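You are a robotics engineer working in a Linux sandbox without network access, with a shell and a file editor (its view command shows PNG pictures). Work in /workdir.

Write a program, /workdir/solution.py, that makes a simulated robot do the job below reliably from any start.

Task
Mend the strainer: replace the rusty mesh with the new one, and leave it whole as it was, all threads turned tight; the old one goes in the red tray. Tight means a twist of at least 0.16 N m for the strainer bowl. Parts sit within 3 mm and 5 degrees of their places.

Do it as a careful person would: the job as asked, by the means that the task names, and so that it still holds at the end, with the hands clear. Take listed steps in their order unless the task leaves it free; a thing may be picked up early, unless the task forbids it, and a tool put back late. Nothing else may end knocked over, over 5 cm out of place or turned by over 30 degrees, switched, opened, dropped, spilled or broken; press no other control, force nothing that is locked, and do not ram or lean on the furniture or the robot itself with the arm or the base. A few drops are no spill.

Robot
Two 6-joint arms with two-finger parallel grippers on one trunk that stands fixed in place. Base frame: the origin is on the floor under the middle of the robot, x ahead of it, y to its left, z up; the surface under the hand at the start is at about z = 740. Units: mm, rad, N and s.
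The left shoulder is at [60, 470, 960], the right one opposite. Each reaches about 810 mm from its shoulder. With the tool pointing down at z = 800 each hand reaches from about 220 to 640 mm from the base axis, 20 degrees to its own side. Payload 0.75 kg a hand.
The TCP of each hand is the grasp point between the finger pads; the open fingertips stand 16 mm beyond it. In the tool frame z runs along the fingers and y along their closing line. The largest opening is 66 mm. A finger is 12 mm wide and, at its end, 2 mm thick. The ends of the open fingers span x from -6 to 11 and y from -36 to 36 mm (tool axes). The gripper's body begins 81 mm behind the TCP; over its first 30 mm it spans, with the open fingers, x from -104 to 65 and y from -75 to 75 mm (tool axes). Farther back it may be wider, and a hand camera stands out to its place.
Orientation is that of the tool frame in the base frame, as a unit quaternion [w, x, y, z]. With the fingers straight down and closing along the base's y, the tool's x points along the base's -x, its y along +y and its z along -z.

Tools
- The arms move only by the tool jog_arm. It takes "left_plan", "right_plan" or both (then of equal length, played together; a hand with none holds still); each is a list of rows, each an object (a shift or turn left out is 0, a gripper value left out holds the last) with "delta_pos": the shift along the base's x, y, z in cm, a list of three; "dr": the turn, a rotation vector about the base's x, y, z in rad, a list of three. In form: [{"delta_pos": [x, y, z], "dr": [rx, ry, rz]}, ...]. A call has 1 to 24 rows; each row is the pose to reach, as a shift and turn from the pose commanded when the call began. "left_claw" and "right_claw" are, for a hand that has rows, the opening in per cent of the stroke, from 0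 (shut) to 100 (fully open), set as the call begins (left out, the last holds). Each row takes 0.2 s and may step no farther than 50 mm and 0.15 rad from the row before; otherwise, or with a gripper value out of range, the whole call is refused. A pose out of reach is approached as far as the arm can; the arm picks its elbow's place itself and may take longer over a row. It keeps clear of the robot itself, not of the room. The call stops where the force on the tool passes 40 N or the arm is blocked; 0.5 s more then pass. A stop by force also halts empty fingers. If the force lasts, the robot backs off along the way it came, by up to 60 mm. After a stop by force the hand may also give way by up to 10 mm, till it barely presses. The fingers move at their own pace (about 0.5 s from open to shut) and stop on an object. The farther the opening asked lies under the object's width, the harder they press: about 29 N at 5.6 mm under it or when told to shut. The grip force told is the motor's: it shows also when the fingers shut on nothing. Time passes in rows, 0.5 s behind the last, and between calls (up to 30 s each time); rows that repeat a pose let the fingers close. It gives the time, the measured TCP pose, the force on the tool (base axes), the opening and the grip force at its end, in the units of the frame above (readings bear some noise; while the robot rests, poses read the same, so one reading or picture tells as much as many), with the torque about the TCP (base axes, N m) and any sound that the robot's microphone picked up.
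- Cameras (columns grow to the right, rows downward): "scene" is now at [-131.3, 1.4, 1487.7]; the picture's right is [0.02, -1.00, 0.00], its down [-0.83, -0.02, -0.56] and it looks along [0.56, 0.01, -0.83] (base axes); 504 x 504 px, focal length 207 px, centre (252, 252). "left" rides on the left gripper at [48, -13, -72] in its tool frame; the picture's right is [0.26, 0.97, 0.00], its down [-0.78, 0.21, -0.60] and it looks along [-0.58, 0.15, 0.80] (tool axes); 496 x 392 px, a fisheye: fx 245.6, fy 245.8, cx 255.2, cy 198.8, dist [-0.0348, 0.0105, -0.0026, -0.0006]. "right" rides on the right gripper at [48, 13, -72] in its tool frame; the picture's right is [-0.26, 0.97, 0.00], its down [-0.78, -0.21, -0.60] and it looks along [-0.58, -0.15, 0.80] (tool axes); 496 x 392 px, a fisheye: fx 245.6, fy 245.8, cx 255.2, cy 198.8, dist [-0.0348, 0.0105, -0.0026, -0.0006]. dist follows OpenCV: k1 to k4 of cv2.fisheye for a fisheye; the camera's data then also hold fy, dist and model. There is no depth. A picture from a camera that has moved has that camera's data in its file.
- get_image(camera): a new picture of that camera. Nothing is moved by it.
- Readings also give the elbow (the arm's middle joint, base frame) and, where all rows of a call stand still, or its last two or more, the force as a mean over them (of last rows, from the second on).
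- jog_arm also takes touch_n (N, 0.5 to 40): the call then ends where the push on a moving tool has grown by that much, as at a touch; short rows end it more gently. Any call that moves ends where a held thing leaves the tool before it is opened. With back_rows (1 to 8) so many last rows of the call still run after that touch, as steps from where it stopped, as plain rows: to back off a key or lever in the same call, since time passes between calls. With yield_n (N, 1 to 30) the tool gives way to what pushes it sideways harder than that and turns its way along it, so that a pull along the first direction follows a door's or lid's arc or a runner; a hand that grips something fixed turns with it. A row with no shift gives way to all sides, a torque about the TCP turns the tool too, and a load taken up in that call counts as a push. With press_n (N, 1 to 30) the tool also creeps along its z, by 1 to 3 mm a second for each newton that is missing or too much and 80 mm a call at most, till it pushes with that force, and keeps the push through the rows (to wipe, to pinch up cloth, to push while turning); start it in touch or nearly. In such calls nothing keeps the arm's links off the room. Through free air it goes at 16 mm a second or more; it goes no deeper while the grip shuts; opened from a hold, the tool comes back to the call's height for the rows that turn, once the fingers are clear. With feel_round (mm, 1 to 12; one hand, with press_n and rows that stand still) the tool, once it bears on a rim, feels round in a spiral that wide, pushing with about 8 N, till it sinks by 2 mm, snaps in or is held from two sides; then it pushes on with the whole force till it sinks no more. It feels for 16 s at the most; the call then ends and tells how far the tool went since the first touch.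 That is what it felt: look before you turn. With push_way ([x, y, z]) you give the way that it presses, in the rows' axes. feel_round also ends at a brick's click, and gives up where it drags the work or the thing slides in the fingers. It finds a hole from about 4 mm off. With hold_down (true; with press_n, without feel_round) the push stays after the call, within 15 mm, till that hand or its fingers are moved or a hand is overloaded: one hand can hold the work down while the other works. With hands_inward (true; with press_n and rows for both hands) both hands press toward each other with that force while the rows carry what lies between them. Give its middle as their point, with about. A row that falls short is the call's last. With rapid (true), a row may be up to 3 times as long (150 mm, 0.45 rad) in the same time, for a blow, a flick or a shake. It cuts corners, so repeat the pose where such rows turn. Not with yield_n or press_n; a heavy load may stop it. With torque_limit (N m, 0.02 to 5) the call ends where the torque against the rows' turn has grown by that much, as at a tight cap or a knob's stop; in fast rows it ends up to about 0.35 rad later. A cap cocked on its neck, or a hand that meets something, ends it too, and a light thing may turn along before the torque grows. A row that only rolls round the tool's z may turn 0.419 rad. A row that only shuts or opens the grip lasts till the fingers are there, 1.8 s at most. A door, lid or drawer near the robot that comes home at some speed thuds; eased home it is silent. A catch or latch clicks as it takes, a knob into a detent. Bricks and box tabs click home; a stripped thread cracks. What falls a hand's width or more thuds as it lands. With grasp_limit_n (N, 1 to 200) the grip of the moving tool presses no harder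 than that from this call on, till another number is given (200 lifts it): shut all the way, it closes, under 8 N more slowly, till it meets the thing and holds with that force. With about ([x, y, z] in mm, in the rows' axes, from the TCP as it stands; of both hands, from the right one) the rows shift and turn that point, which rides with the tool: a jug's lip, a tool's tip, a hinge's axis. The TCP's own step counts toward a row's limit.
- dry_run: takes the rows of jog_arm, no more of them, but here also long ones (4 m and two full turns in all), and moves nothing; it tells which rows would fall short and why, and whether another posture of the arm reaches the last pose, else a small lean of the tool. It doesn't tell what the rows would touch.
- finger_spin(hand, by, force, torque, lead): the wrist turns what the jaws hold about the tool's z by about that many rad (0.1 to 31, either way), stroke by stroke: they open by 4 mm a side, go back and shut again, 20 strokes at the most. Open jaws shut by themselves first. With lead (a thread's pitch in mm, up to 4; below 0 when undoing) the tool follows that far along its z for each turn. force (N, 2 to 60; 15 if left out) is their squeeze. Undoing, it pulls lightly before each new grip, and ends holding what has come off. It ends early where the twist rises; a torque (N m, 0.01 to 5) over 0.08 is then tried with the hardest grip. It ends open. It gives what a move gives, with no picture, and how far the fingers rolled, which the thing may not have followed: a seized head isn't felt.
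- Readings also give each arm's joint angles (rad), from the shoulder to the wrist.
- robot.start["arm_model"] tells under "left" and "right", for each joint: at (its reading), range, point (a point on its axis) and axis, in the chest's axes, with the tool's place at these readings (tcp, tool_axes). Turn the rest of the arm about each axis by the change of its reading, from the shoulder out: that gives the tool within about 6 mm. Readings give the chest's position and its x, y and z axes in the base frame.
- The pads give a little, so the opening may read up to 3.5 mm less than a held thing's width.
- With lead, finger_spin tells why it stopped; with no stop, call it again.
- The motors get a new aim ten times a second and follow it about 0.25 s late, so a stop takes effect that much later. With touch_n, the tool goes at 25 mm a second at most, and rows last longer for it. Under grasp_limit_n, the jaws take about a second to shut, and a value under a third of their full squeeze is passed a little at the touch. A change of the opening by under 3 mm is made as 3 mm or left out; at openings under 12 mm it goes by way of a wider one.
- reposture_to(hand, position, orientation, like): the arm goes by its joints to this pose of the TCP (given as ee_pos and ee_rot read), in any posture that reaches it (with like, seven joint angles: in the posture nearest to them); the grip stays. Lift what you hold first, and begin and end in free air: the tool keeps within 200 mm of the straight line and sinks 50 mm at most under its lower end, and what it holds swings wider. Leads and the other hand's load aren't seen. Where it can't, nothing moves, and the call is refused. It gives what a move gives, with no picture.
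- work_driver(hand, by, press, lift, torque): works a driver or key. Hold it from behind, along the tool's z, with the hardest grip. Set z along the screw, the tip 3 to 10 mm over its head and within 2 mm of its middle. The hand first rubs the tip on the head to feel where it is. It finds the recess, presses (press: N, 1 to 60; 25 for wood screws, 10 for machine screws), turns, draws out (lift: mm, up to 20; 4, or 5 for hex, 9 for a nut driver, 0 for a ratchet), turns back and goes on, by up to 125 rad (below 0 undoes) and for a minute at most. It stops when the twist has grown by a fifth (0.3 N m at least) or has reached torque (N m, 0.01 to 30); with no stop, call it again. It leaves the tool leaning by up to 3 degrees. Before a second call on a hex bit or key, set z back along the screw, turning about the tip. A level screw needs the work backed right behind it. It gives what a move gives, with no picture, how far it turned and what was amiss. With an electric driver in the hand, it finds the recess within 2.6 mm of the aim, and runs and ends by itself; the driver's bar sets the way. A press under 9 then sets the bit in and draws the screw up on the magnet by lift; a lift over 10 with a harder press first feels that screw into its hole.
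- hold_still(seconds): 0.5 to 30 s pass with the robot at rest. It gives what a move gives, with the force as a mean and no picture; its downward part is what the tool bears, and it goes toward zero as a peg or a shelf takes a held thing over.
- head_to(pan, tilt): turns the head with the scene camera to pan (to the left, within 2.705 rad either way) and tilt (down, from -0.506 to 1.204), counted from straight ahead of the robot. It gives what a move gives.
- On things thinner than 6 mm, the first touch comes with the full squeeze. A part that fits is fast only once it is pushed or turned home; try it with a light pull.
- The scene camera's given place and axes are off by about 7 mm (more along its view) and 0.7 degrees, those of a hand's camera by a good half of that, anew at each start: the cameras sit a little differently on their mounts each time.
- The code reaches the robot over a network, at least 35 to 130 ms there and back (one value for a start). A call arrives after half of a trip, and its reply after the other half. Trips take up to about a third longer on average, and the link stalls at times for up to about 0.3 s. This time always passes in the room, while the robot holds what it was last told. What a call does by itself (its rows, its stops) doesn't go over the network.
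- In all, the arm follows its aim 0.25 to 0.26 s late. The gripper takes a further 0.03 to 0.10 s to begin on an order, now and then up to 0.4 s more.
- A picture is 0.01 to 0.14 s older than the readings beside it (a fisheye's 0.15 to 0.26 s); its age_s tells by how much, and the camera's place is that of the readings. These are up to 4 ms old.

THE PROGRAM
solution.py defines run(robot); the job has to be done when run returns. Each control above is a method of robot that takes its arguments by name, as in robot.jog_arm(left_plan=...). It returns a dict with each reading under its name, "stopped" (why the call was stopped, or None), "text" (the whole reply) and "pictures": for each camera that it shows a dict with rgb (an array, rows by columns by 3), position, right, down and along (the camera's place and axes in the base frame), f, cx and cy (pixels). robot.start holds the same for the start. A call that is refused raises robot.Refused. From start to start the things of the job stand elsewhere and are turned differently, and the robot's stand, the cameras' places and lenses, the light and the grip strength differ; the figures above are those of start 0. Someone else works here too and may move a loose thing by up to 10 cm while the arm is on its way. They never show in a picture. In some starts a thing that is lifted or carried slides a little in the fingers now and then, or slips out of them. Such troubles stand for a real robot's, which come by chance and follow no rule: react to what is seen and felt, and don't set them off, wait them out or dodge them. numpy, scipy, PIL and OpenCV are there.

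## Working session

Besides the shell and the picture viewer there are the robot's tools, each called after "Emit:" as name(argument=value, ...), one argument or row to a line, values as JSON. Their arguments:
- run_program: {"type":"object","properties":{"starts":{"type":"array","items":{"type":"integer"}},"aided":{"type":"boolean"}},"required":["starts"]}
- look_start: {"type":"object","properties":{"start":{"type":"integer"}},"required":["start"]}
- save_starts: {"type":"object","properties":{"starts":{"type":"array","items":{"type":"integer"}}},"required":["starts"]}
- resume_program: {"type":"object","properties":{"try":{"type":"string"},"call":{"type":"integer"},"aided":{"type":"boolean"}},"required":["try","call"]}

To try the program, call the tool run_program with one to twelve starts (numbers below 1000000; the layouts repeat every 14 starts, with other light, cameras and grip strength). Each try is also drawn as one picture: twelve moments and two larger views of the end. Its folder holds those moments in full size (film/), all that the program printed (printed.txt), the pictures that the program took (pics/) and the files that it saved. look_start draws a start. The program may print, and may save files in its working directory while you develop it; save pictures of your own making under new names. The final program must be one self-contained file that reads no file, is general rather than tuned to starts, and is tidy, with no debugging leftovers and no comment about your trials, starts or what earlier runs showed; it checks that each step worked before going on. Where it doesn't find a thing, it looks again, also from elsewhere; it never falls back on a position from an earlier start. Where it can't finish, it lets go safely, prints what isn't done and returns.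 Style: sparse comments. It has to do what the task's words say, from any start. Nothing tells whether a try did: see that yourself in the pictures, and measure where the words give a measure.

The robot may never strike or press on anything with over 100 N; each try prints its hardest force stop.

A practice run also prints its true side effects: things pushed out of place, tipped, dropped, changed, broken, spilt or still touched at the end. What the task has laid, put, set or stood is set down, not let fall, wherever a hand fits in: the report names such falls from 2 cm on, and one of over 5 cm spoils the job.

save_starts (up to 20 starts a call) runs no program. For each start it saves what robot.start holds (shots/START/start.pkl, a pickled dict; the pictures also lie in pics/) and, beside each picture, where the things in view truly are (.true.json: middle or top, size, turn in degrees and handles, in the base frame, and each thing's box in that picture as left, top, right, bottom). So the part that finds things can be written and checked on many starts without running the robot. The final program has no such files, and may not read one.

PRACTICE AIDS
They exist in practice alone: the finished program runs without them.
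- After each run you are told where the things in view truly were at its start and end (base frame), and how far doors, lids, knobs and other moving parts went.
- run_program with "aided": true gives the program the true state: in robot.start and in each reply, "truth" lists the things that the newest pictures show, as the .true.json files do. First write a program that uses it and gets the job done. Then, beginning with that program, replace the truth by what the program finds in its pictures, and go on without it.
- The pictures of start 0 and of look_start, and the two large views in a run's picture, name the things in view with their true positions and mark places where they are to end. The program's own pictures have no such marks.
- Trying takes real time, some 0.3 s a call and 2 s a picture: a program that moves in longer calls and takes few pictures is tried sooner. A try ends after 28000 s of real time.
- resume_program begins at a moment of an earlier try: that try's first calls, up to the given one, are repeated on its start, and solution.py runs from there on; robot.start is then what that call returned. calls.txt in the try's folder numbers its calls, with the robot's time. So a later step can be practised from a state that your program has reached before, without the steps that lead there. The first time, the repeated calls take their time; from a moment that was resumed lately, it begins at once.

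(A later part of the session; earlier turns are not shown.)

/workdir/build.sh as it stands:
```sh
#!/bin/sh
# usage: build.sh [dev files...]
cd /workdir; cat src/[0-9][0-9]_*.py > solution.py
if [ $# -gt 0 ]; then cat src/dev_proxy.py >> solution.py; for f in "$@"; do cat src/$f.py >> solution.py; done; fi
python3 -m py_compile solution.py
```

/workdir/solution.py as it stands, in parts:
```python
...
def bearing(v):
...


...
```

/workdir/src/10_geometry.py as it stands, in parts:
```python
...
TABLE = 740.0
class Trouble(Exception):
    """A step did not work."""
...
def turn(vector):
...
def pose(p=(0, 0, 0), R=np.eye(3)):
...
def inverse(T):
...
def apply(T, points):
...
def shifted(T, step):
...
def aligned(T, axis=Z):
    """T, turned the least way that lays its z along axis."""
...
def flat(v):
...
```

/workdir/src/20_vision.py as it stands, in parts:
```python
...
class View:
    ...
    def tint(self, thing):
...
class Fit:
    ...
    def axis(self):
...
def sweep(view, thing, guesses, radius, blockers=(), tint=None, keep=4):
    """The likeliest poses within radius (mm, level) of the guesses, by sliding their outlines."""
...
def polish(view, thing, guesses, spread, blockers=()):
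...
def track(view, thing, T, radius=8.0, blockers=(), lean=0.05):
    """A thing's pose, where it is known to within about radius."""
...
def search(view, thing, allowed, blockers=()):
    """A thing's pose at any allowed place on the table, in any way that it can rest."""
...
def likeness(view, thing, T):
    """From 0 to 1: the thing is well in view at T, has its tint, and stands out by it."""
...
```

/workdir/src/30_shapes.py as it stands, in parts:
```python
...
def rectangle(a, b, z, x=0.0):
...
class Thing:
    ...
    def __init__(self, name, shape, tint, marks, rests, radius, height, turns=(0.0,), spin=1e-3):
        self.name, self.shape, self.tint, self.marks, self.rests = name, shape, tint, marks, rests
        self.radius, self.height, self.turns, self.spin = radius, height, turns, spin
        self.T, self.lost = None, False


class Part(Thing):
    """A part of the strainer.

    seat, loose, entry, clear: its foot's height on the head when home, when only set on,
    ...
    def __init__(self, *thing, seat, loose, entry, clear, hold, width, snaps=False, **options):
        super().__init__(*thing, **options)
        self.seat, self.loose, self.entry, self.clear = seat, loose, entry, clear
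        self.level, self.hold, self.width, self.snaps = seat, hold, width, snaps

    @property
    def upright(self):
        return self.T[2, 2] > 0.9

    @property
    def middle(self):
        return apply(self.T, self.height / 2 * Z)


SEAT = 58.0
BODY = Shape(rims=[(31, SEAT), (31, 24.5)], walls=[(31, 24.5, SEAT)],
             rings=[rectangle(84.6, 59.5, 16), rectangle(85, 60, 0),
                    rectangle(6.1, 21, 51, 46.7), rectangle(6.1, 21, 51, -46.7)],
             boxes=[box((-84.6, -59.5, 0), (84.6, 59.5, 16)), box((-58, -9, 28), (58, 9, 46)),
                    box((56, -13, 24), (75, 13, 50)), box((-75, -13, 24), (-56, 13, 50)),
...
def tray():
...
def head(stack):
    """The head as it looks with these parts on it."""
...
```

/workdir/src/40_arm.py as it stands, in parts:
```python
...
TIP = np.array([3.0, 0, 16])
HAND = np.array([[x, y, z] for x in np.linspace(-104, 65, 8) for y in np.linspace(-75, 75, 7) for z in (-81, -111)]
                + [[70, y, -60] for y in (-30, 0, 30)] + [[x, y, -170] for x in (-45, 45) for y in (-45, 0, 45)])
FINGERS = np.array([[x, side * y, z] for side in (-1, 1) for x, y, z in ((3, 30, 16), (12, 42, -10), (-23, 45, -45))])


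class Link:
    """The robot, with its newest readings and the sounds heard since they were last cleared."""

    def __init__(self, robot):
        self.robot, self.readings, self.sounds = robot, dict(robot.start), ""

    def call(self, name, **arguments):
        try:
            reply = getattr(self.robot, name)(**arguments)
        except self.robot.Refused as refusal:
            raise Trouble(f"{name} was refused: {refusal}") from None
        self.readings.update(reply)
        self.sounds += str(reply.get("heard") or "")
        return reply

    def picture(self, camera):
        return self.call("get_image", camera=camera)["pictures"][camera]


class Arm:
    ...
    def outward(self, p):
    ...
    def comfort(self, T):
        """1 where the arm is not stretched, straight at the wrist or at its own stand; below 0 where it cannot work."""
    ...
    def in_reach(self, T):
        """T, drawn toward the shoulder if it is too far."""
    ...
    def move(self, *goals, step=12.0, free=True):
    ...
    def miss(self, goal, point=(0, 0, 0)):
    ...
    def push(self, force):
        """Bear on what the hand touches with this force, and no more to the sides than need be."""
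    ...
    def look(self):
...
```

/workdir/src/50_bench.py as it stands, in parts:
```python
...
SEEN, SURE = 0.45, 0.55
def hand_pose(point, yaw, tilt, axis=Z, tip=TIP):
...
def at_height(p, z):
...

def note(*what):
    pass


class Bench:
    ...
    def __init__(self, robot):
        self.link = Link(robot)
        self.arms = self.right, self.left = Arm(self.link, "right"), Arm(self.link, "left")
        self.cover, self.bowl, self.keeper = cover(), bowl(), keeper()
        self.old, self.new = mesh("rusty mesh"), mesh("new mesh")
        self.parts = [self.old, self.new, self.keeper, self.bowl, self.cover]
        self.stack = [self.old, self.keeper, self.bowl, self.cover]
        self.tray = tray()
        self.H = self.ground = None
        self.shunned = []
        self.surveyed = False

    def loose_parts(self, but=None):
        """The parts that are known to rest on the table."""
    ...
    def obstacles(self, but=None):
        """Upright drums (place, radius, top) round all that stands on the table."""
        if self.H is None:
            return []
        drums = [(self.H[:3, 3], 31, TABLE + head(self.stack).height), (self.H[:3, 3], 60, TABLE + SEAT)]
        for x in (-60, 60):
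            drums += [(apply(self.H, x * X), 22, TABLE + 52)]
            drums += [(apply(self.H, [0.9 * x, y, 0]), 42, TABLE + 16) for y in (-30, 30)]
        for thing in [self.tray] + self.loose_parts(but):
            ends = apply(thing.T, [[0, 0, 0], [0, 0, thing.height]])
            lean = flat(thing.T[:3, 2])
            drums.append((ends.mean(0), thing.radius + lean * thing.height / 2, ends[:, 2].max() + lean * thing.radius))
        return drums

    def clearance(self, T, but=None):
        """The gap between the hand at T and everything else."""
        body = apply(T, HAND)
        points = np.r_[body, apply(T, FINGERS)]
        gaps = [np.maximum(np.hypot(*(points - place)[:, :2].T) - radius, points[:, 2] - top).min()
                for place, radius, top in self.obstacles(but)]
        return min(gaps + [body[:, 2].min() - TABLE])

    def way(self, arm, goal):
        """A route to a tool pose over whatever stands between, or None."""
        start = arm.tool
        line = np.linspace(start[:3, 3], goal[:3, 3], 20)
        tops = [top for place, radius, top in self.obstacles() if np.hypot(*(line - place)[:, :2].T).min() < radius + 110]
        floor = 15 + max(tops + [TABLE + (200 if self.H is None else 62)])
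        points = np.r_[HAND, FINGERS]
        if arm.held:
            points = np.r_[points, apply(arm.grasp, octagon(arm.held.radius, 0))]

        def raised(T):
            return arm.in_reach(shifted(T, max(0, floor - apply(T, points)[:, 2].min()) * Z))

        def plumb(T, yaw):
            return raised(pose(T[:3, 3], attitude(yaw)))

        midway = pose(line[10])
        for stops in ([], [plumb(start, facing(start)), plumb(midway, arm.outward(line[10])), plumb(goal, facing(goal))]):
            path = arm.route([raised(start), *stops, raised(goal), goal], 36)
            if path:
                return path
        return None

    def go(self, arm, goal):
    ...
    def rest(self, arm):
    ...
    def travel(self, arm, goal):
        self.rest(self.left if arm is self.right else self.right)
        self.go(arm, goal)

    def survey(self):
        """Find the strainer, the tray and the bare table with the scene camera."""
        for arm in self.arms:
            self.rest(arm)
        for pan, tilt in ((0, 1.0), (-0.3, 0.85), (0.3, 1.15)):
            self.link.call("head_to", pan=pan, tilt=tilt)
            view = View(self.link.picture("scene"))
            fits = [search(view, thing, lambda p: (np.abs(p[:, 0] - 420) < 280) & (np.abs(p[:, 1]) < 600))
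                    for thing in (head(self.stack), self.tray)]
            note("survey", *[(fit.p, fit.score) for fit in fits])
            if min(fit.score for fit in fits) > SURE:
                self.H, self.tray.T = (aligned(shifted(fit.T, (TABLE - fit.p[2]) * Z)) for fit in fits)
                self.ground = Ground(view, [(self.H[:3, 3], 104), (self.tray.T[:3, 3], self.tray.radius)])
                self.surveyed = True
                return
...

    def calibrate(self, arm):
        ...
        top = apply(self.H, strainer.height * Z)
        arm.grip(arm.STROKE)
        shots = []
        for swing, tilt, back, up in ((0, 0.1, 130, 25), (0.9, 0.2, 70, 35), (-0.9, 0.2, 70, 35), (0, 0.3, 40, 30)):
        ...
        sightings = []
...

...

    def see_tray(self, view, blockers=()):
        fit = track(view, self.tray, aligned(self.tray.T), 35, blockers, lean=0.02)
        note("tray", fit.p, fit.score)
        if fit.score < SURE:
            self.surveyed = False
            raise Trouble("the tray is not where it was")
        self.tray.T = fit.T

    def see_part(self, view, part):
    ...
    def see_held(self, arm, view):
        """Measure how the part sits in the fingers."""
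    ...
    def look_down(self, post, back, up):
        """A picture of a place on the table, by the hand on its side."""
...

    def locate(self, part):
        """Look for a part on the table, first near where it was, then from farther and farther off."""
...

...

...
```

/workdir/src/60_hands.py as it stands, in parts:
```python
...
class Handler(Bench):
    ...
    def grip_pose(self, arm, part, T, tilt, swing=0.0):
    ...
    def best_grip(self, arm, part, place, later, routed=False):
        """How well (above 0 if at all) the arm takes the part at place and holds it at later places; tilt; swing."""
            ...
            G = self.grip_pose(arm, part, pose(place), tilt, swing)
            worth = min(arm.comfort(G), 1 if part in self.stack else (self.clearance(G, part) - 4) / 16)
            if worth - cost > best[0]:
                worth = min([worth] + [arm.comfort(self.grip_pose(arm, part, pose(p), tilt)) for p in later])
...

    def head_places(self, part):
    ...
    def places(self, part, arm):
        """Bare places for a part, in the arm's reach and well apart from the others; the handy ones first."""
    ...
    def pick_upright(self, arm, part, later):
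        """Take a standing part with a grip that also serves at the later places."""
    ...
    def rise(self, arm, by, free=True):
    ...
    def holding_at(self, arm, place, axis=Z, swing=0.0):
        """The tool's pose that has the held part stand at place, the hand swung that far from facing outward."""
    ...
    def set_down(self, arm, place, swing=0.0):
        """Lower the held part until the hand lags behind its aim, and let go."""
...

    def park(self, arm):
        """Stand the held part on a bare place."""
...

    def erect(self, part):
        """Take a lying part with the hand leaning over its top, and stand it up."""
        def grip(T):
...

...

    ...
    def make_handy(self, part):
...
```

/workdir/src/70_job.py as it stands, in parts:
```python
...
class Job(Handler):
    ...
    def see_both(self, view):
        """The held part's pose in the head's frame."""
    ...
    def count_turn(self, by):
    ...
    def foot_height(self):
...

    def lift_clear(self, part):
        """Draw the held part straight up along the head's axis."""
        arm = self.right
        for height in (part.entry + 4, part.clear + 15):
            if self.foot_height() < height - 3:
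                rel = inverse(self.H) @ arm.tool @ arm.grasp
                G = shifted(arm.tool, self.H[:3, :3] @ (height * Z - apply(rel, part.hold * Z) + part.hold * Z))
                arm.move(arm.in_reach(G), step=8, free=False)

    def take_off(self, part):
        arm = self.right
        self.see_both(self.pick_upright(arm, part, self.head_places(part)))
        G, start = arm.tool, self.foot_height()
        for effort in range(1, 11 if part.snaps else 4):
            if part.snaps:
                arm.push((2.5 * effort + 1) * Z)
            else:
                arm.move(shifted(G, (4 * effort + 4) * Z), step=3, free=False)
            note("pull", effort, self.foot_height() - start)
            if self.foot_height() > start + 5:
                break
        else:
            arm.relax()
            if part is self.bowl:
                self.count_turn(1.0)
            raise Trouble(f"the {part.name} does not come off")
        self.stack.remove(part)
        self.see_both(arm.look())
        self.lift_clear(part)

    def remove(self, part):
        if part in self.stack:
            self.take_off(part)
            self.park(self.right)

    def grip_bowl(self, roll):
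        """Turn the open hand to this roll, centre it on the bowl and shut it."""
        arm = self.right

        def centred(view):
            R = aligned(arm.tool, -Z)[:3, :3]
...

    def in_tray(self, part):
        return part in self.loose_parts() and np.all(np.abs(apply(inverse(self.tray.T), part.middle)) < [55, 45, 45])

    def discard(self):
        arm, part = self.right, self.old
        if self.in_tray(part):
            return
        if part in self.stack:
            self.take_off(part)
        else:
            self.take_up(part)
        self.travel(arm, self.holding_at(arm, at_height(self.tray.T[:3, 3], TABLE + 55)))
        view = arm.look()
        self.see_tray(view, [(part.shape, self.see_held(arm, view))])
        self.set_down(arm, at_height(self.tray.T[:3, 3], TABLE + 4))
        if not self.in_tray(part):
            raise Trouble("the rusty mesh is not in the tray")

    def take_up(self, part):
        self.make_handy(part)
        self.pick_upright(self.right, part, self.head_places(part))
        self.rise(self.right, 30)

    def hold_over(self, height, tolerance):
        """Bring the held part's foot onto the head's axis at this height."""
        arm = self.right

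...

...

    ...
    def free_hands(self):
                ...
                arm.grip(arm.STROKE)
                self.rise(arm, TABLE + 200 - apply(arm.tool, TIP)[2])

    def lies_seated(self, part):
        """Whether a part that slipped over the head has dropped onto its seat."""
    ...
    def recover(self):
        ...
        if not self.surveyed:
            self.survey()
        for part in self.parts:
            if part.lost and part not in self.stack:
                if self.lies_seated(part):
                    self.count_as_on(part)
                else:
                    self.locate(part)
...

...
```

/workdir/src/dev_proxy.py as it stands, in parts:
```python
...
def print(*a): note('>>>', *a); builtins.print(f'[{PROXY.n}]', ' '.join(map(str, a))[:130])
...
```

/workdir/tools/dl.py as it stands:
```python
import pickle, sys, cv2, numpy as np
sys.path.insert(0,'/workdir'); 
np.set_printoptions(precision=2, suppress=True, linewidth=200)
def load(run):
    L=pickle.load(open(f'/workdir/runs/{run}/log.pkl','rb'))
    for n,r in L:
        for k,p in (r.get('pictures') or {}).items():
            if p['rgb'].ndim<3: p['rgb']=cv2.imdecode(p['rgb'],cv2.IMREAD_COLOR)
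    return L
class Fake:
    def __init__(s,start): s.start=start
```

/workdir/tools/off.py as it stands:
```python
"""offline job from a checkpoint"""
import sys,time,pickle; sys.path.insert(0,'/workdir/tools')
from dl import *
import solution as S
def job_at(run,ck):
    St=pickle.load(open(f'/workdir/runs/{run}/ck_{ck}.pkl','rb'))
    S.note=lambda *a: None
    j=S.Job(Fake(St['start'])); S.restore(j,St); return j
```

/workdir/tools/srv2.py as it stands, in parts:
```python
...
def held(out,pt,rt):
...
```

```bash
cd /workdir && for r in runs/030_* runs/031_*; do s=${r##*start}; echo -n "$r L$((s%14)) "; grep -m1 "survey" $r/notes.txt | cut -d']' -f2- | tr -s ' ' | cut -c1-90 | tr '\n' ' '; awk '/=====/{st=$NF} /\] pull/{p[st]=$4} END{for(k in p) if(k=="cover"||k=="keeper") printf "%s:%s ",k,p[k]; print ""}' $r/notes.txt; done; cat /tmp/t1.py; sed -n '/rusty mesh in the tray/,/putting on the new/p' runs/031_start130/notes.txt | cut -c1-150 | head -50
```

```text
runs/030_start100 L2  survey ([376.1 -95.2 737.6] 0.832) ([ 364. -326.8 738.4] 0.726) cover:4 keeper:2 
runs/030_start102 L4  survey ([380.8 -93.4 733.4] 0.817) ([ 255.8 -320.3 737.3] 0.686) cover:4 keeper:4 
runs/030_start104 L6  survey ([460. -97.5 737.3] 0.784) ([ 321.6 -313.7 743.5] 0.676) cover:3 keeper:4 
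runs/030_start106 L8  survey ([389.3 -42.9 733.9] 0.847) ([ 387.8 -294.8 743.1] 0.684) cover:2 keeper:3 
runs/030_start107 L9  survey ([448.4 -34.1 732.7] 0.828) ([ 445.9 -376.5 741.5] 0.729) cover:3 keeper:3 
runs/030_start109 L11  survey ([402.2 -76.5 735.1] 0.823) ([ 281. -350.2 737.6] 0.702) cover:4 keeper:6 
runs/030_start110 L12  survey ([298.2 -37.6 726.3] 0.82) ([ 302.4 -361. 736.6] 0.741) cover:7 keeper:5 
runs/030_start111 L13  survey ([ 509.8 -135.4 738.8] 0.803) ([ 470. -421.4 740.4] 0.75) cover:5 keeper:3 
runs/031_start104 L6  survey ([460.4 -97.7 736.8] 0.786) ([ 321.9 -315.1 743.2] 0.711) cover:4 keeper:3 
runs/031_start108 L10  survey ([403.4 8.6 738.5] 0.807) ([ 442.3 -337.7 740. ] 0.751) cover:4 keeper:3 
runs/031_start112 L0  survey ([ 442.3 -101.7 735.5] 0.774) ([ 423.1 -328. 736.7] 0.733) cover:6 keeper:4 
runs/031_start113 L1  survey ([ 515.1 -139.7 739.4] 0.837) ([ 430.3 -388.6 741.5] 0.736) cover:3 keeper:9 
runs/031_start115 L3  survey ([386.8 -13.5 734.1] 0.823) ([ 336.1 -337.4 741.4] 0.784) cover:4 keeper:5 
runs/031_start117 L5  survey ([ 352.1 -147.9 734.8] 0.839) ([ 388.1 -358.7 744.5] 0.712) cover:3 keeper:3 
runs/031_start119 L7  survey ([512.5 -64.8 737.6] 0.851) ([ 395.2 -361.2 743.1] 0.73) cover:3 keeper:4 
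runs/031_start124 L12  survey ([295.5 -22.9 733.3] 0.795) ([ 300.9 -350.2 740.2] 0.734) cover:5 keeper:4 
runs/031_start130 L4  survey ([385. -88.4 738.9] 0.834) ([ 265.8 -323.7 737.1] 0.739) cover:5 keeper:5 
runs/031_start135 L9  survey ([452.2 -47.5 736.4] 0.811) ([ 454.9 -393.1 742. ] 0.649) cover:4 keeper:6 
import sys; sys.path.insert(0,'/workdir/tools')
from v4 import *
import glob,re
ims=[];P=parts(); t=S.tray()
for run in sorted(glob.glob('/workdir/runs/03[01]*')):
    m=re.search(r'\[(\d+) \d+s\] tray \[(.*?)\] (\S+)',open(run+'/notes.txt').read())
    if not m: continue
    i=int(m[1]); L=pickle.load(open(run+'/log.pkl','rb')); r=L[i][1]; del L
    p=r['pictures']['right']; p['rgb']=cv2.imdecode(p['rgb'],cv2.IMREAD_COLOR)
    v,p,a=view_of(r); T0=r['_snap']['things']['tray']['T']; bl=[(S.TUBE,a['tool']@a['grasp'])]
    pickle.dump((r,T0),open('/tmp/tray_%s.pkl'%run.split('/')[-1],'wb'))
    sp=[.02,.02,.15,10,10,1.0]
    f=S.polish(v,t,S.sweep(v,t,[T0],35,bl,keep=6),sp,bl)
    tr=[x for x in r['truth'] if x['name']=='red tray']
    print(run[-12:],m[2],m[3],'| prior',T0[:3,3],'| level',f.p,'%.2f %.2f'%(f.score,f.weakest),tr and tr[0]['size'])
    im=p['rgb'].copy(); dots(im,v.outline(t.shape,f.T,bl)[1],(0,255,0),1,.6); ims.append(label(im,run[-3:]))
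mont([ims[k] for k in (9,10,11,13,14,15)],3)
[170 272s] ===== putting the rusty mesh in the tray
[170 272s] grip rusty mesh 1 0.28 0
[173 278s] head [385.4 -88.6 739.4] [-0.2  0.2 57.3] 0.769 0.703
[173 278s] align [  2.2  -1.4 -10.6] 0.898
[175 281s] head [384.8 -89.4 740.5] [-0.3  0.3 57.3] 0.679 0.638
[175 281s] align [-0.6 -0.6  0.8] 0.267
[177 283s] gripped 28.6
[178 283s] held [13.3  0.  47.8] [-16.1  -0.3 -55. ] 0.706
[178 283s] held [13.4  0.1 47.7] [-16.2  -0.3 -55. ] 0.693
[178 283s] head [384.4 -89.7 740.7] [ 0.   0.5 57.3] 0.642 0.609
[178 283s] rel rusty mesh [-0.   0.1 57.9] [ 0.3 -0.3]
[179 285s] pull 1 5.48
[180 285s] held [13.1  0.  47.4] [-15.8  -0.3 -55.1] 0.734
[180 285s] head [385.  -89.6 739.9] [-0.4  0.5 57.3] 0.641 0.542
[180 285s] rel rusty mesh [-0.  -0.1 64.5] [ 0.5 -0.4]
[184 295s] held [12.9  0.1 47.3] [-15.4  -0.4 -55.2] 0.801
[184 295s] tray [ 265.3 -336.9  740.9] 0.577
[186 297s] held [13.   0.1 47.6] [-15.7  -0.4 -55.1] 0.796
[187 300s] down 18 0.105
[188 302s] down 9 -0.247
[189 304s] down 0 2.2
[189 304s] >>> While putting the rusty mesh in the tray: the right arm cannot reach [ 265. -337.  790.].
[189 304s] park [ 450. -420.  740.] 0 0.75
[191 308s] held [13.5  0.  45.7] [-16.1   0.  -55. ] 0.798
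[192 310s] down 18 0.177
[193 312s] down 9 -0.106
[194 314s] down 0 2.1
[195 315s] down -3 4.91
[199 319s] rusty mesh [ 452.2 -418.7  742. ] [ 0.  -0.2 57.3] 0.813 0.769
[201 324s] grip rusty mesh 1 0.21 0
[204 327s] rusty mesh [ 449.8 -418.6  740.3] [-0.6  0.7 57.3] 0.121 0.0716
[204 327s] >>> While putting the rusty mesh in the tray: the rusty mesh is not where it was.
[209 335s] search rusty mesh [ 452.2 -418.8  768.2] [ 383.5 -374.   739.1] [-0.  0.  1.] 0.772
[212 341s] search rusty mesh [ 383.4 -374.   765.2] [ 382.7 -374.9  740.7] [0. 0. 1.] 0.852
[212 341s] grip rusty mesh 1 0.14 0
[215 348s] rusty mesh [ 382.  -374.8  742.1] [ 0.1  0.2 57.3] 0.753 0.71
[215 348s] align [ 1.3 -1.1 -4.8] 0.355
[217 350s] rusty mesh [ 381.3 -374.7  742.6] [ 0.2  0.4 57.3] 0.702 0.687
[217 350s] align [0.9 0.4 1.4] 0.447
[219 353s] gripped 28.8
[220 353s] held [ 8.8 -0.1 48. ] [ -8.2   0.  -56.7] 0.727
[223 358s] held [ 8.3  0.  48.7] [ -8.1  -0.2 -56.7] 0.816
[223 358s] tray [ 265.6 -337.   740.7] 0.563
[225 361s] held [ 8.4  0.  48.6] [ -8.2  -0.2 -56.7] 0.798
[226 363s] down 18 0.427
[227 365s] down 9 -0.329
[228 367s] down 0 2.89
[232 371s] rusty mesh [ 265.7 -338.4  747.1] [ 0.1  0.3 57.3] 0.732 0.703
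[232 371s] TRUE (strainer head (382.0 -98 799.0) -92 0)
[232 371s] ===== putting on the new mesh
```

```bash
cd /workdir && cp -r src keep/src_before032 && python3 - <<'EOF'
import re
def sub(path, old, new, n=1):
    s=open(path).read(); assert s.count(old)>=1, (path, old); assert n!=1 or s.count(old)==1, (path, old, s.count(old))
    open(path,'w').write(s.replace(old,new))

# ---- shapes
sub('src/30_shapes.py', '''self.level, self.hold, self.width, self.snaps = seat, hold, width, snaps

    @property
    def upright(self):
        return self.T[2, 2] > 0.9

    @property
    def middle(self):
        return apply(self.T, self.height / 2 * Z)
''', '''self.level, self.hold, self.width, self.snaps = seat, hold, width, snaps
        self.stuck = False

    @property
    def upright(self):
        return self.T[2, 2] > 0.9
''')
sub('src/30_shapes.py', '''        self.T, self.lost = None, False
''', '''        self.T, self.lost = None, False

    @property
    def middle(self):
        return apply(self.T, self.height / 2 * Z)
''')

# ---- bench
B='src/50_bench.py'
sub(B, '''        self.surveyed = False

    def loose_parts''', '''        self.surveyed = self.head_lost = self.steadied = False

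    def loose_parts''')
sub(B, '''    def clearance(self, T, but=None):
        """The gap between the hand at T and everything else."""
        body = apply(T, HAND)
        points = np.r_[body, apply(T, FINGERS)]''', '''    def clearance(self, T, but=None, fingers=FINGERS):
        """The gap between the hand at T and everything else."""
        body = apply(T, HAND)
        points = np.r_[body, apply(T, fingers)]''')
sub(B, '''        self.rest(self.left if arm is self.right else self.right)
        self.go(arm, goal)
''', '''        if not self.steadied:
            self.rest(self.left if arm is self.right else self.right)
        self.go(arm, goal)
''')
sub(B, '''            self.surveyed = False
            raise Trouble("the strainer is not where it was")''', '''            self.head_lost = True
            raise Trouble("the strainer is not where it was")''')
sub(B, '''    def see_tray(self, view, blockers=()):
        fit = track(view, self.tray, aligned(self.tray.T), 35, blockers, lean=0.02)
        note("tray", fit.p, fit.score)
        if fit.score < SURE:
            self.surveyed = False
            raise Trouble("the tray is not where it was")
        self.tray.T = fit.T
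''', '''    def sees_tray(self, view, blockers=()):
        guesses = sweep(view, self.tray, [grounded(self.tray.T)], 35, blockers, view.tint(self.tray), keep=6)
        fit = polish(view, self.tray, guesses, [0.02, 0.02, self.tray.spin, 10, 10, 1], blockers)
        note("tray", fit.p, fit.score, fit.weakest, likeness(view, self.tray, fit.T))
        if fit.score * likeness(view, self.tray, fit.T) > 0.35:
            self.tray.T = fit.T
        return self.tray.T is fit.T
''')
sub(B, '''self.H, self.tray.T = (aligned(shifted(fit.T, (TABLE - fit.p[2]) * Z)) for fit in fits)''',
       '''self.H, self.tray.T = (grounded(fit.T) for fit in fits)''')
sub(B, '''def note(*what):''', '''def grounded(T):
    return aligned(shifted(T, (TABLE - T[2, 3]) * Z))


def note(*what):''')
s=open(B).read(); i=s.index('    def locate(self, part):')
s=s[:i]+'''    def locate(self, thing):
        """Look for a thing on the table, first near where it was, then from farther and farther off."""
        posts = [np.array([x, y, TABLE]) for y in (230, 60, -230, -420) for x in (360, 500)]
        if thing.T is not None:
            posts = [thing.middle] + sorted(posts, key=lambda post: flat(post - thing.middle))
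        blockers = [] if self.head_lost else [(head(self.stack).shape, self.H)]
        others = [T for _, T in blockers] + [other.T for other in self.loose_parts(thing) if thing in self.parts]

        def allowed(places):
            free = (places[:, 0] > self.ground.front) & (np.hypot(*(places - post[:2]).T) < 280)
            for T in others:
                free &= np.hypot(*(places - T[:2, 3]).T) > 45
            return free & (np.min([np.hypot(*(places - arm.shoulder[:2]).T) for arm in self.arms], 0) < 720)

        for post in posts:
            for near, back, up in ((False, 90, 170), (True, 50, 110), (True, 70, 120)):
                view = self.look_down(post, back + thing.radius - 15, up + thing.radius - 15)
                fit = search(view, thing, allowed, blockers)
                note("search", thing.name, post, fit.p, fit.axis, fit.score)
                if fit.score < 0.5:
                    break
                post, before = apply(fit.T, thing.height / 2 * Z), post
                if near and flat(post - before) < 20 and fit.score > SURE:
                    thing.T, thing.lost = fit.T, False
                    return fit.T
        raise Trouble(f"the {thing.name} is nowhere in sight")
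'''
open(B,'w').write(s)

# ---- hands
Hh='src/60_hands.py'
s=open(Hh).read(); i=s.index('    def park(self, arm):'); j=s.index('    def erect(self, part):')
s=s[:i]+'''    def choose(self, arm, places, gap):
        """The first of the places at which the arm can stand the held part with ease; the hand's swing there."""
        for least in (0.75, 0.3):
            for swing in (0, 0.7, -0.7, 1.2, -1.2):
                for place in places:
                    G = self.holding_at(arm, place, swing=swing)
                    if (all(arm.comfort(shifted(G, up * Z)) > least for up in (-6, 35, 70))
                            and self.clearance(G, arm.held) > gap and self.way(arm, G)):
                        note("park", place, swing, least)
                        return place, swing
        raise Trouble(f"there is no room to put the {arm.held.name} down")

    def park(self, arm):
        """Stand the held part on a bare place."""
        self.set_down(arm, *self.choose(arm, self.places(arm.held, arm), 12))

'''+s[j:]
open(Hh,'w').write(s)

# ---- job
J='src/70_job.py'
s=open(J).read(); i=s.index('    def lift_clear(self, part):'); j=s.index('    def remove(self, part):')
s=s[:i]+'''    def lift_clear(self, part):
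        """Draw the held part straight up along the head's axis."""
        arm = self.right
        for height in (part.entry + 4, part.clear + 15):
            if self.foot_height() < height - 3:
                rel = inverse(self.H) @ arm.tool @ arm.grasp
                G = shifted(arm.tool, self.H[:3, :3] @ (height * Z - apply(rel, part.hold * Z) + part.hold * Z))
                arm.move(arm.in_reach(G), step=8, free=False)
                note("lifted", height - self.foot_height())

    def steady(self, part):
        """Hold the head down by a corner of its plate with the left hand, clear of where the right will pull."""
        arm, T = self.left, self.H @ pose(part.level * Z)
        _, *grip = self.best_grip(self.right, part, T[:3, 3], self.head_places(part))
        other = apply(self.grip_pose(self.right, part, T, *grip), np.r_[HAND, FINGERS])

        def worth(G):
            apart = np.linalg.norm(apply(G, HAND)[:, None] - other, axis=2).min()
            return min(arm.comfort(G), self.clearance(G, fingers=SHUT) / 10) * min(apart, 110)

        poses = [hand_pose(corner, arm.outward(corner) + swing, tilt) @ pose(R=turn(roll * Z))
                 for corner in apply(grounded(self.H), rectangle(70, 45, PLATE))
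                 for swing in (0, 0.4, -0.4) for tilt in (0.3, 0.45, 0.6, 0.75) for roll in (1.6, -1.6, 2.6, -2.6)]
        poses = [G for G in sorted(poses, key=worth, reverse=True)[:12] if worth(G) > 25 and self.way(arm, G)]
        if not poses:
            raise Trouble("the left hand cannot get at the strainer's plate")
        note("steady", worth(poses[0]), apply(inverse(self.H) @ poses[0], TIP), math.acos(-poses[0][2, 2]))
        arm.grip(0)
        self.travel(arm, shifted(poses[0], 15 * Z))
        self.steadied = True
        arm.move(shifted(poses[0], -3 * Z), step=4, free=False)
        for force in (5, 10, 15):
            arm.push(-force * Z)
            note("bear", arm.miss(poses[0], TIP))
        if abs(arm.miss(poses[0], TIP)[2]) > 9:
            raise Trouble("the left hand missed the strainer's plate")

    def let_up(self):
        if self.steadied:
            self.rest(self.right)
            self.rest(self.left)
            self.steadied = False

    def unsnap(self, part, level):
        """Pull harder and harder; False if the part holds, or brings the head up with it."""
        arm, start = self.right, self.foot_height()
        self.link.sounds = ""
        for force in np.arange(3.5, 27, 2.5):
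            arm.push(force * Z)
            risen = self.foot_height() - start
            note("pull", force, risen)
            if "pop" in self.link.sounds:
                return True
            if risen > 5:
                return self.see_both(arm.look())[2, 3] > level + risen / 2
            if risen > 1.5 and force > 12 and not self.steadied:
                break
        return False

    def comes_free(self):
        """Lift a loose part a little, and a little more; False if it stays down."""
        G, start = self.right.tool, self.foot_height()
        for height in (8, 12, 16):
            self.right.move(shifted(G, height * Z), step=3, free=False)
            note("pull", height, self.foot_height() - start)
            if self.foot_height() > start + 5:
                return True
        return False

    def take_off(self, part, later=()):
        arm = self.right
        if part.stuck:
            self.steady(part)
        level = self.see_both(self.pick_upright(arm, part, [*self.head_places(part), *later]))[2, 3]
        if not (self.unsnap(part, level) if part.snaps else self.comes_free()):
            arm.push(-2 * Z)
            part.stuck = part.snaps
            if part is self.bowl:
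                self.count_turn(1.0)
            raise Trouble(f"the {part.name} does not come off")
        self.stack.remove(part)
        self.see_both(arm.look())
        self.lift_clear(part)
        self.let_up()

'''+s[j:]
i=s.index('    def in_tray(self, part):'); j=s.index('    def hold_over(self, height, tolerance):')
s=s[:i]+'''    def in_tray(self, part):
        return part in self.loose_parts() and np.all(np.abs(apply(inverse(self.tray.T), part.middle)[:2]) < [55, 45])

    def tray_floor(self):
        return at_height(self.tray.T[:3, 3], TABLE + 4)

    def discard(self):
        arm, part = self.right, self.old
        if self.in_tray(part):
            return
        (self.take_off if part in self.stack else self.take_up)(part, [self.tray_floor()])
        place, swing = self.choose(arm, [self.tray_floor()], -10)
        self.travel(arm, self.holding_at(arm, place + 50 * Z, swing=swing))
        view = arm.look()
        if not self.sees_tray(view, [(part.shape, self.see_held(arm, view))]):
            self.locate(self.tray)
        self.set_down(arm, *self.choose(arm, [self.tray_floor()], -10))
        if not self.in_tray(part):
            raise Trouble("the rusty mesh is not in the tray")

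    def take_up(self, part, later=()):
        self.make_handy(part)
        self.pick_upright(self.right, part, later or self.head_places(part))
        self.rise(self.right, 30)

'''+s[j:]
open(J,'w').write(s)
sub(J, '''                    self.lift_clear(part)
                self.park(arm)
            if apply''', '''                    self.lift_clear(part)
                self.let_up()
                self.park(arm)
            if apply''')
sub(J, '''                self.rise(arm, TABLE + 200 - apply(arm.tool, TIP)[2])
''', '''                self.rise(arm, TABLE + 200 - apply(arm.tool, TIP)[2])
            self.let_up()
''')
sub(J, '''            self.survey()
        for part in self.parts:''', '''            self.survey()
        if self.head_lost:
            strainer = head(self.stack)
            strainer.T = self.H
            self.H, self.head_lost = self.locate(strainer), False
        for part in self.parts:''')
sub(B, '''        arm.grip(arm.STROKE)
        self.travel(arm, arm.in_reach(hand_pose(at_height(post''', '''        if not arm.held:
            arm.grip(arm.STROKE)
        self.travel(arm, arm.in_reach(hand_pose(at_height(post''')
sub('src/40_arm.py', '''

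class Link:''', '''
SHUT = np.array([[x, side * y, z] for side in (-1, 1) for x, y, z in ((12, 13, -10), (-23, 20, -45))])


class Link:''')
s=open('src/40_arm.py').read().replace("(-23, 45, -45))])\n\nSHUT","(-23, 45, -45))])\nSHUT"); open('src/40_arm.py','w').write(s)
sub('src/30_shapes.py', 'SEAT = 58.0\n', 'PLATE, SEAT = 16.0, 58.0\n')
sub('src/30_shapes.py', 'rectangle(84.6, 59.5, 16)', 'rectangle(84.6, 59.5, PLATE)')
sub('src/30_shapes.py', '(84.6, 59.5, 16))', '(84.6, 59.5, PLATE))')
sub(B, '42, TABLE + 16)', '42, TABLE + PLATE)')
EOF
sed -n 1,12p src/40_arm.py; ./build.sh none; cat > /tmp/t2.py <<'EOF'
import sys; sys.path.insert(0,'/workdir/tools')
from off import *
import glob,re
np.set_printoptions(precision=2,suppress=True)
class Done(Exception): pass
seen=set()
for run in sorted(glob.glob('/workdir/runs/03[01]*')):
    r=run.split('/')[-1]; L=int(r.split('start')[1])%14
    if L in seen: continue
    seen.add(L); txt=open(run+'/notes.txt').read()
    for nm in ('cover','keeper'):
        ck=int(re.search(r'\[(\d+) \d+s\] ===== taking off the '+nm,txt)[1])
        j=job_at(r,ck); j.steadied=j.head_lost=False
        j.left.link.readings  # as is
        def nt(*a):
            if a[0]=='steady': print(r,L,nm,*[np.round(x,2) for x in a[1:]],end=' ')
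        S.note=nt
        def tv(arm,G):
            p=j.way(arm,G); print('q',np.round(p[-1],2),'comf %.2f clr %.0f'%(arm.comfort(G),j.clearance(S.shifted(G,-15*S.Z),fingers=S.SHUT)), 't %.1f'%(time.time()-t0)); raise Done
        j.travel=tv; j.left.grip=lambda w:None; t0=time.time()
        try: j.steady(getattr(j,nm))
        except Done: pass
        except S.Trouble as e: print(r,L,nm,e)
EOF
python3 /tmp/t2.py
```

```text
# ---------------------------------------------------------------- the arms

TIP = np.array([3.0, 0, 16])
HAND = np.array([[x, y, z] for x in np.linspace(-104, 65, 8) for y in np.linspace(-75, 75, 7) for z in (-81, -111)]
                + [[70, y, -60] for y in (-30, 0, 30)] + [[x, y, -170] for x in (-45, 45) for y in (-45, 0, 45)])
FINGERS = np.array([[x, side * y, z] for side in (-1, 1) for x, y, z in ((3, 30, 16), (12, 42, -10), (-23, 45, -45))])
SHUT = np.array([[x, side * y, z] for side in (-1, 1) for x, y, z in ((12, 13, -10), (-23, 20, -45))])


class Link:
030_start100 2 cover 68.38 [66.81 41.35 18.4 ] 0.6 q [0.88 0.8  1.39 0.62 0.42 1.59] comf 1.00 clr 22 t 0.8
030_start100 2 keeper 45.23 [66.55 41.3  20.61] 0.6 q [0.88 0.8  1.41 0.63 0.42 1.58] comf 1.00 clr 21 t 0.5
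030_start102 4 cover 50.8 [ 65.15 -44.78  18.9 ] 0.6 q [0.88 0.85 1.3  0.5  0.49 1.72] comf 1.00 clr 7 t 0.8
030_start102 4 keeper 37.92 [ 66.86 -42.79  18.69] 0.75 q [0.86 0.84 1.42 1.02 0.37 0.2 ] comf 0.85 clr 12 t 0.6
030_start104 6 cover 58.84 [66.26 45.32 17.8 ] 0.75 q [0.77 0.81 1.46 1.14 0.42 0.15] comf 0.94 clr 9 t 0.8
030_start104 6 keeper 50.15 [66.1  45.13 18.08] 0.75 q [0.77 0.82 1.45 1.13 0.43 0.16] comf 0.95 clr 9 t 0.5
030_start106 8 cover 42.3 [ 65.95 -45.57  16.56] 0.45 q [ 0.92  0.64  1.67  0.43  0.47 -2.47] comf 1.00 clr 19 t 0.8
030_start106 8 keeper 33.23 [ 65.86 -45.58  17.68] 0.45 q [ 0.92  0.64  1.66  0.42  0.47 -2.46] comf 1.00 clr 19 t 0.5
030_start107 9 cover 49.98 [65.5  42.3  18.04] 0.45 q [0.8  0.74 1.45 0.36 0.52 1.9 ] comf 1.00 clr 13 t 0.8
030_start107 9 keeper 42.71 [66.11 45.61 16.54] 0.75 q [ 0.76  0.7   1.7   1.46  0.3  -0.22] comf 0.71 clr 12 t 0.5
030_start109 11 cover 51.74 [65.4  43.46 18.38] 0.6 q [0.8  0.66 1.68 0.94 0.42 1.28] comf 0.98 clr 20 t 0.8
030_start109 11 keeper 45.14 [69.52 41.27 16.64] 0.6 q [ 0.81  0.66  1.69  0.95  0.42 -2.93] comf 0.97 clr 16 t 0.5
030_start110 12 cover 74.2 [67.3  47.61 17.33] 0.75 q [ 0.92  0.52  2.11  1.98  0.45 -0.88] comf 1.00 clr 12 t 0.7
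030_start110 12 keeper 68.87 [67.09 47.4  19.16] 0.75 q [ 0.92  0.53  2.11  1.98  0.45 -0.88] comf 0.99 clr 12 t 0.5
030_start111 13 cover 66.1 [66.67 46.73 18.06] 0.75 q [ 1.12  0.99  1.1  -0.83  0.5   2.75] comf 1.00 clr 12 t 0.8
030_start111 13 keeper 52.93 [ 67.09 -47.45  18.91] 0.75 q [ 0.78  1.01  1.05  0.7   0.49 -2.62] comf 1.00 clr 12 t 0.5
031_start108 10 cover 58.39 [66.33 45.77 17.94] 0.75 q [ 0.83  0.55  2.05  2.1   0.31 -0.82] comf 0.74 clr 12 t 0.8
031_start108 10 keeper 54.74 [66.25 45.88 16.37] 0.75 q [ 0.83  0.55  2.05  2.09  0.31 -0.82] comf 0.74 clr 12 t 0.5
031_start112 0 cover 64.57 [ 65.37 -43.56  19.08] 0.6 q [0.8  0.9  1.21 0.5  0.58 1.7 ] comf 1.00 clr 11 t 0.8
031_start112 0 keeper 42.44 [ 65.49 -43.45  18.13] 0.6 q [0.8  0.88 1.25 0.52 0.56 1.68] comf 1.00 clr 12 t 0.6
031_start113 1 cover the left hand cannot get at the strainer's plate
031_start113 1 keeper the left hand cannot get at the strainer's plate
031_start115 3 cover 60.13 [66.26 45.36 17.67] 0.75 q [ 0.75  0.61  1.91  1.68  0.4  -0.56] comf 0.84 clr 12 t 0.8
031_start115 3 keeper the left hand cannot get at the strainer's plate
031_start117 5 cover 62.78 [ 70.22 -41.25  17.62] 0.75 q [0.99 0.8  1.5  1.12 0.37 0.07] comf 0.89 clr 12 t 0.8
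031_start117 5 keeper 58.17 [ 70.11 -41.22  18.69] 0.75 q [0.99 0.8  1.5  1.11 0.37 0.08] comf 0.90 clr 12 t 0.5
031_start119 7 cover 61.4 [67.78 40.69 18.85] 0.6 q [0.67 0.96 1.06 0.55 0.61 1.77] comf 1.00 clr 19 t 0.7
031_start119 7 keeper 39.28 [66.39 43.24 19.66] 0.75 q [0.67 0.89 1.28 1.01 0.42 0.31] comf 1.00 clr 12 t 0.5
```

```bash
cd /workdir && cat > /tmp/t3.py <<'EOF'
import sys; sys.path.insert(0,'/workdir/tools')
from off import *
from solution import *
import glob,re
np.set_printoptions(precision=2,suppress=True)
for r,nm in (('031_start113','keeper'),('031_start115','keeper'),('030_start106','keeper')):
    txt=open('/workdir/runs/'+r+'/notes.txt').read()
    ck=int(re.search(r'\[(\d+) \d+s\] ===== taking off the '+nm,txt)[1])
    j=job_at(r,ck); j.steadied=j.head_lost=False; part=getattr(j,nm)
    print(r,'H',j.H[:3,3],'yaw',bearing(j.H[:3,0]),[(p.name,p.T[:3,3]) for p in j.loose_parts()])
    arm,T=j.left,j.H@pose(part.level*Z)
    _,*grip=j.best_grip(j.right,part,T[:3,3],j.head_places(part)); print(grip)
    other=apply(j.grip_pose(j.right,part,T,*grip),np.r_[HAND,FINGERS])
    out=[]
    for c in list(rectangle(72,47,16))+[np.array([0,50,16]),np.array([0,-50,16])]:
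        corner=apply(grounded(j.H),c)
        for swing in (0,.4,-.4,.8,-.8,1.2,-1.2):
            for tilt in (.3,.45,.6,.75,.9,1.0):
                for roll in (0,.8,-.8,1.6,-1.6,2.6,-2.6):
                    G=hand_pose(corner,arm.outward(corner)+swing,tilt)@pose(R=turn(roll*Z))
                    apart=np.linalg.norm(apply(G,HAND)[:,None]-other,axis=2).min(); cf=arm.comfort(G); cl=j.clearance(G,fingers=SHUT)
                    out.append((min(cf,cl/10)*min(apart,110),c[:2],swing,tilt,roll,round(apart),round(cf,2),round(cl),G))
    out.sort(key=lambda o:-o[0])
    for o in out[:8]: print('  %.0f'%o[0],*o[1:-1],bool(j.way(arm,o[-1])))
EOF
python3 /tmp/t3.py
```

```text
Traceback (most recent call last):
  File "/tmp/t3.py", line 10, in <module>
    print(r,'H',j.H[:3,3],'yaw',bearing(j.H[:3,0]),[(p.name,p.T[:3,3]) for p in j.loose_parts()])
    ~~~~~^^^^^^^^^^^^^^^^^^^^^^^^^^^^^^^^^^^^^^^^^^^^^^^^^^^^^^^^^^^^^^^^^^^^^^^^^^^^^^^^^^^^^^^^
  File "/workdir/solution.py", line 1828, in print
    def print(*a): note('>>>', *a); builtins.print(f'[{PROXY.n}]', ' '.join(map(str, a))[:130])
                                                       ^^^^^^^
AttributeError: 'NoneType' object has no attribute 'n'
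```

```bash
cd /workdir && sed -i 's/^import glob,re/import glob,re\nfrom builtins import print/' /tmp/t3.py && python3 /tmp/t3.py
```

```text
031_start113 H [ 511.04 -138.87  739.73] yaw 0.3033112537631443 [('new mesh', array([391.74, -19.66, 742.02])), ('bowl', array([ 371.9 , -238.47,  741.72])), ('cover', array([ 589.86, -297.69,  739.85]))]
[np.float64(0.28), 0]
  31 [72. 47.] -0.4 1.0 -1.6 58 0.7 5 False
  26 [72. 47.] -0.4 1.0 1.6 49 0.7 5 False
  17 [-72.  47.] 0.4 0.9 -1.6 50 1.0 3 False
  16 [-72.  47.] 0.4 0.6 -1.6 27 0.57 14 True
  16 [-72.  47.] 0.4 0.6 1.6 27 0.57 10 True
  15 [-72.  47.] 0.8 1.0 1.6 58 0.26 5 False
  15 [-72.  47.] 0.8 1.0 -1.6 57 0.26 5 False
  13 [72. 47.] -0.4 0.9 -1.6 49 0.27 9 False
031_start115 H [385.72 -15.64 739.2 ] yaw 1.0205398045391751 [('new mesh', array([ 333.57, -143.65,  741.59])), ('bowl', array([293.56,  79.64, 741.4 ])), ('cover', array([ 489.78, -160.1 ,  738.94]))]
[np.float64(0.28), 0]
  91 [ 72. -47.] -1.2 0.9 1.6 91 1.0 11 True
  91 [72. 47.] -1.2 0.9 -1.6 91 1.0 11 True
  87 [72. 47.] -0.8 0.9 -1.6 87 1.0 12 True
  80 [72. 47.] -1.2 0.75 1.6 80 1.0 12 True
  79 [72. 47.] -1.2 0.9 1.6 92 1.0 9 True
  78 [72. 47.] -1.2 0.75 -1.6 78 1.0 12 True
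  77 [72. 47.] -0.8 0.75 1.6 77 1.0 12 False
  76 [ 72. -47.] -1.2 0.9 -1.6 89 1.0 9 True
030_start106 H [388.34 -46.38 740.29] yaw 2.4382594550617935 [('new mesh', array([292.75,  77.71, 741.88])), ('bowl', array([ 311.14, -158.33,  742.43])), ('cover', array([ 531.99, -178.31,  739.14]))]
[np.float64(0.28), 0]
  89 [ 72. -47.] -0.8 0.9 -1.6 89 1.0 12 True
  87 [ 72. -47.] -0.4 0.9 1.6 87 1.0 11 False
  82 [ 72. -47.] -1.2 0.9 -1.6 82 1.0 11 True
  76 [ 72. -47.] -0.8 0.9 1.6 88 1.0 9 False
  72 [ 72. -47.] -0.8 0.75 -1.6 72 1.0 12 True
  72 [ 72. -47.] -0.8 0.75 1.6 72 1.0 12 False
  70 [ 72. -47.] -1.2 0.9 1.6 81 1.0 9 True
  65 [ 72. -47.] -1.2 0.75 -1.6 65 1.0 12 True
```

```bash
cd /workdir && python3 - <<'EOF'
def sub(path, old, new):
    s=open(path).read(); assert s.count(old)==1, (path, old, s.count(old))
    open(path,'w').write(s.replace(old,new))
J='src/70_job.py'
s=open(J).read(); i=s.index('    def steady(self, part):'); j=s.index('        arm.grip(0)\n        self.travel(arm, shifted(poses[0]')
s=s[:i]+'''    def steady(self, part):
        """Hold the head down by a corner of its plate with the left hand, well away from the part."""
        arm, above = self.left, apply(self.H, (part.level + part.hold + 90) * Z)

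        def worth(G):
            apart = np.linalg.norm(apply(G, HAND) - above, axis=1).min()
            return min(1, 2 * arm.comfort(G), self.clearance(G, fingers=SHUT) / 10) * min(apart, 140)

        poses = [hand_pose(corner, arm.outward(corner) + swing, tilt) @ pose(R=turn(roll * Z))
                 for corner in apply(grounded(self.H), rectangle(71, 46, PLATE))
                 for swing in (0, 0.4, -0.4, 0.8, -0.8, 1.2, -1.2) for tilt in (0.45, 0.6, 0.75, 0.3)
                 for roll in (1.6, -1.6, 2.6, -2.6)]
        poses = [G for G in sorted(poses, key=worth, reverse=True)[:20] if worth(G) > 50 and self.way(arm, G)]
        if not poses:
            raise Trouble("the left hand cannot get at the strainer's plate")
        note("steady", worth(poses[0]), apply(inverse(grounded(self.H)) @ poses[0], TIP), math.acos(-poses[0][2, 2]))
'''+s[j:]
open(J,'w').write(s)
sub('src/60_hands.py','''            worth = min(arm.comfort(G), 1 if part in self.stack else (self.clearance(G, part) - 4) / 16)
''','''            gap = self.hands_apart(G) / 2.5 if part in self.stack else self.clearance(G, part)
            worth = min(arm.comfort(G), (gap - 4) / 16)
''')
sub('src/50_bench.py','''    def way(self, arm, goal):''','''    def hands_apart(self, T):
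        """The gap between the right hand at T and the left one, where that holds the head down."""
        if not self.steadied:
            return np.inf
        return np.linalg.norm(apply(T, HAND)[:, None] - apply(self.left.tool, HAND), axis=2).min()

    def way(self, arm, goal):''')
EOF
./build.sh none; cat > /tmp/t2.py <<'EOF'
import sys; sys.path.insert(0,'/workdir/tools')
from off import *
import glob,re
np.set_printoptions(precision=2,suppress=True)
class Done(Exception): pass
for run in sorted(glob.glob('/workdir/runs/03[01]*')):
    r=run.split('/')[-1]; L=int(r.split('start')[1])%14
    txt=open(run+'/notes.txt').read()
    for nm in ('cover','keeper')[1:]:
        ck=int(re.search(r'\[(\d+) \d+s\] ===== taking off the '+nm,txt)[1])
        j=job_at(r,ck); j.steadied=j.head_lost=False; part=getattr(j,nm)
        def nt(*a):
            if a[0]=='steady': print(r[-3:],L,nm,*[np.round(x,2) for x in a[1:]],end=' ')
        S.note=nt
        def tv(arm,G):
            p=j.way(arm,G); G=S.shifted(G,-15*S.Z)
            j.hands_apart=lambda T: np.linalg.norm(S.apply(T,S.HAND)[:,None]-S.apply(G,S.HAND),axis=2).min()
            T=j.H@S.pose(part.level*S.Z); w,*g=j.best_grip(j.right,part,T[:3,3],j.head_places(part),routed=True)
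            print('q',np.round(p[-1][3:],2),'comf %.2f clr %.0f'%(arm.comfort(G),j.clearance(G,fingers=S.SHUT)),'R %.2f'%w,np.round(g,2),'gap %.0f'%j.hands_apart(j.grip_pose(j.right,part,T,*g)), 't %.1f'%(time.time()-t0)); raise Done
        j.travel=tv; j.left.grip=lambda w:None; t0=time.time()
        try: j.steady(part)
        except Done: pass
        except S.Trouble as e: print(r,L,nm,e)
EOF
python3 /tmp/t2.py
```

```text
100 2 keeper 112.98 [67.87 48.07 18.1 ] 0.75 q [ 0.82  1.13 -0.2 ] comf 1.00 clr 12 R 1.00 [0.28 0.  ] gap 81 t 1.1
102 4 keeper 114.86 [ 70.52 -42.28  18.1 ] 0.75 q [ 0.74  1.22 -0.07] comf 0.59 clr 12 R 1.00 [0.28 0.  ] gap 82 t 1.1
104 6 keeper 114.85 [67.63 47.65 18.1 ] 0.75 q [ 0.98  0.82 -0.01] comf 1.00 clr 12 R 1.00 [0.28 0.  ] gap 76 t 1.1
106 8 keeper 108.51 [ 72.51 -42.56  18.1 ] 0.75 q [ 1.2   0.67 -0.44] comf 1.00 clr 12 R 1.00 [0.28 0.  ] gap 76 t 1.1
107 9 keeper 115.69 [67.75 47.88 18.1 ] 0.75 q [ 1.11  0.66 -0.22] comf 1.00 clr 12 R 1.00 [0.28 0.  ] gap 78 t 1.1
109 11 keeper 112.61 [68.13 48.42 18.1 ] 0.75 q [ 1.19  0.75 -0.34] comf 1.00 clr 12 R 1.00 [0.28 0.  ] gap 78 t 1.1
110 12 keeper 115.41 [ 67.6  -47.59  18.1 ] 0.75 q [0.94 1.07 2.61] comf 1.00 clr 12 R 1.00 [0.28 0.  ] gap 84 t 1.1
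111 13 keeper 111.7 [ 68.17 -48.46  18.1 ] 0.75 q [ 0.7   0.49 -2.62] comf 1.00 clr 12 R 1.00 [0.28 0.  ] gap 70 t 1.1
104 6 keeper 114.2 [67.66 47.71 18.1 ] 0.75 q [ 0.99  0.82 -0.02] comf 1.00 clr 12 R 1.00 [0.28 0.  ] gap 75 t 1.1
108 10 keeper 116.07 [67.33 46.8  18.1 ] 0.75 q [ 2.1   0.31 -0.83] comf 0.83 clr 12 R 1.00 [0.28 0.  ] gap 76 t 1.2
112 0 keeper 116.02 [ 70.17 -42.34  18.1 ] 0.75 q [ 0.89  0.83 -0.01] comf 1.00 clr 12 R 1.00 [0.28 0.  ] gap 77 t 1.1
113 1 keeper 97.4 [-71.81  42.15  17.74] 0.6 q [-0.4   0.81  2.36] comf 0.51 clr 14 R 1.00 [0.28 1.  ] gap 59 t 0.9
115 3 keeper 104.31 [68.65 48.93 18.1 ] 0.75 q [ 0.86  1.05 -0.44] comf 1.00 clr 12 R 1.00 [0.28 0.  ] gap 78 t 1.2
117 5 keeper 114.92 [ 71.2  -42.25  18.1 ] 0.75 q [1.12 0.37 0.07] comf 0.85 clr 12 R 1.00 [0.28 0.  ] gap 75 t 1.1
119 7 keeper 108.11 [67.25 46.   18.1 ] 0.75 q [0.95 0.83 0.07] comf 1.00 clr 12 R 1.00 [0.28 0.  ] gap 69 t 1.1
124 12 keeper 115.09 [ 67.62 -47.64  18.1 ] 0.75 q [0.94 1.06 2.6 ] comf 1.00 clr 12 R 1.00 [0.28 0.  ] gap 82 t 1.1
130 4 keeper 115.25 [ 70.42 -42.29  18.1 ] 0.75 q [ 0.74  1.2  -0.07] comf 0.70 clr 12 R 1.00 [0.28 0.  ] gap 82 t 1.2
135 9 keeper 115.21 [67.71 47.81 18.1 ] 0.75 q [ 1.1   0.67 -0.21] comf 1.00 clr 12 R 1.00 [0.28 0.  ] gap 77 t 1.1
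```

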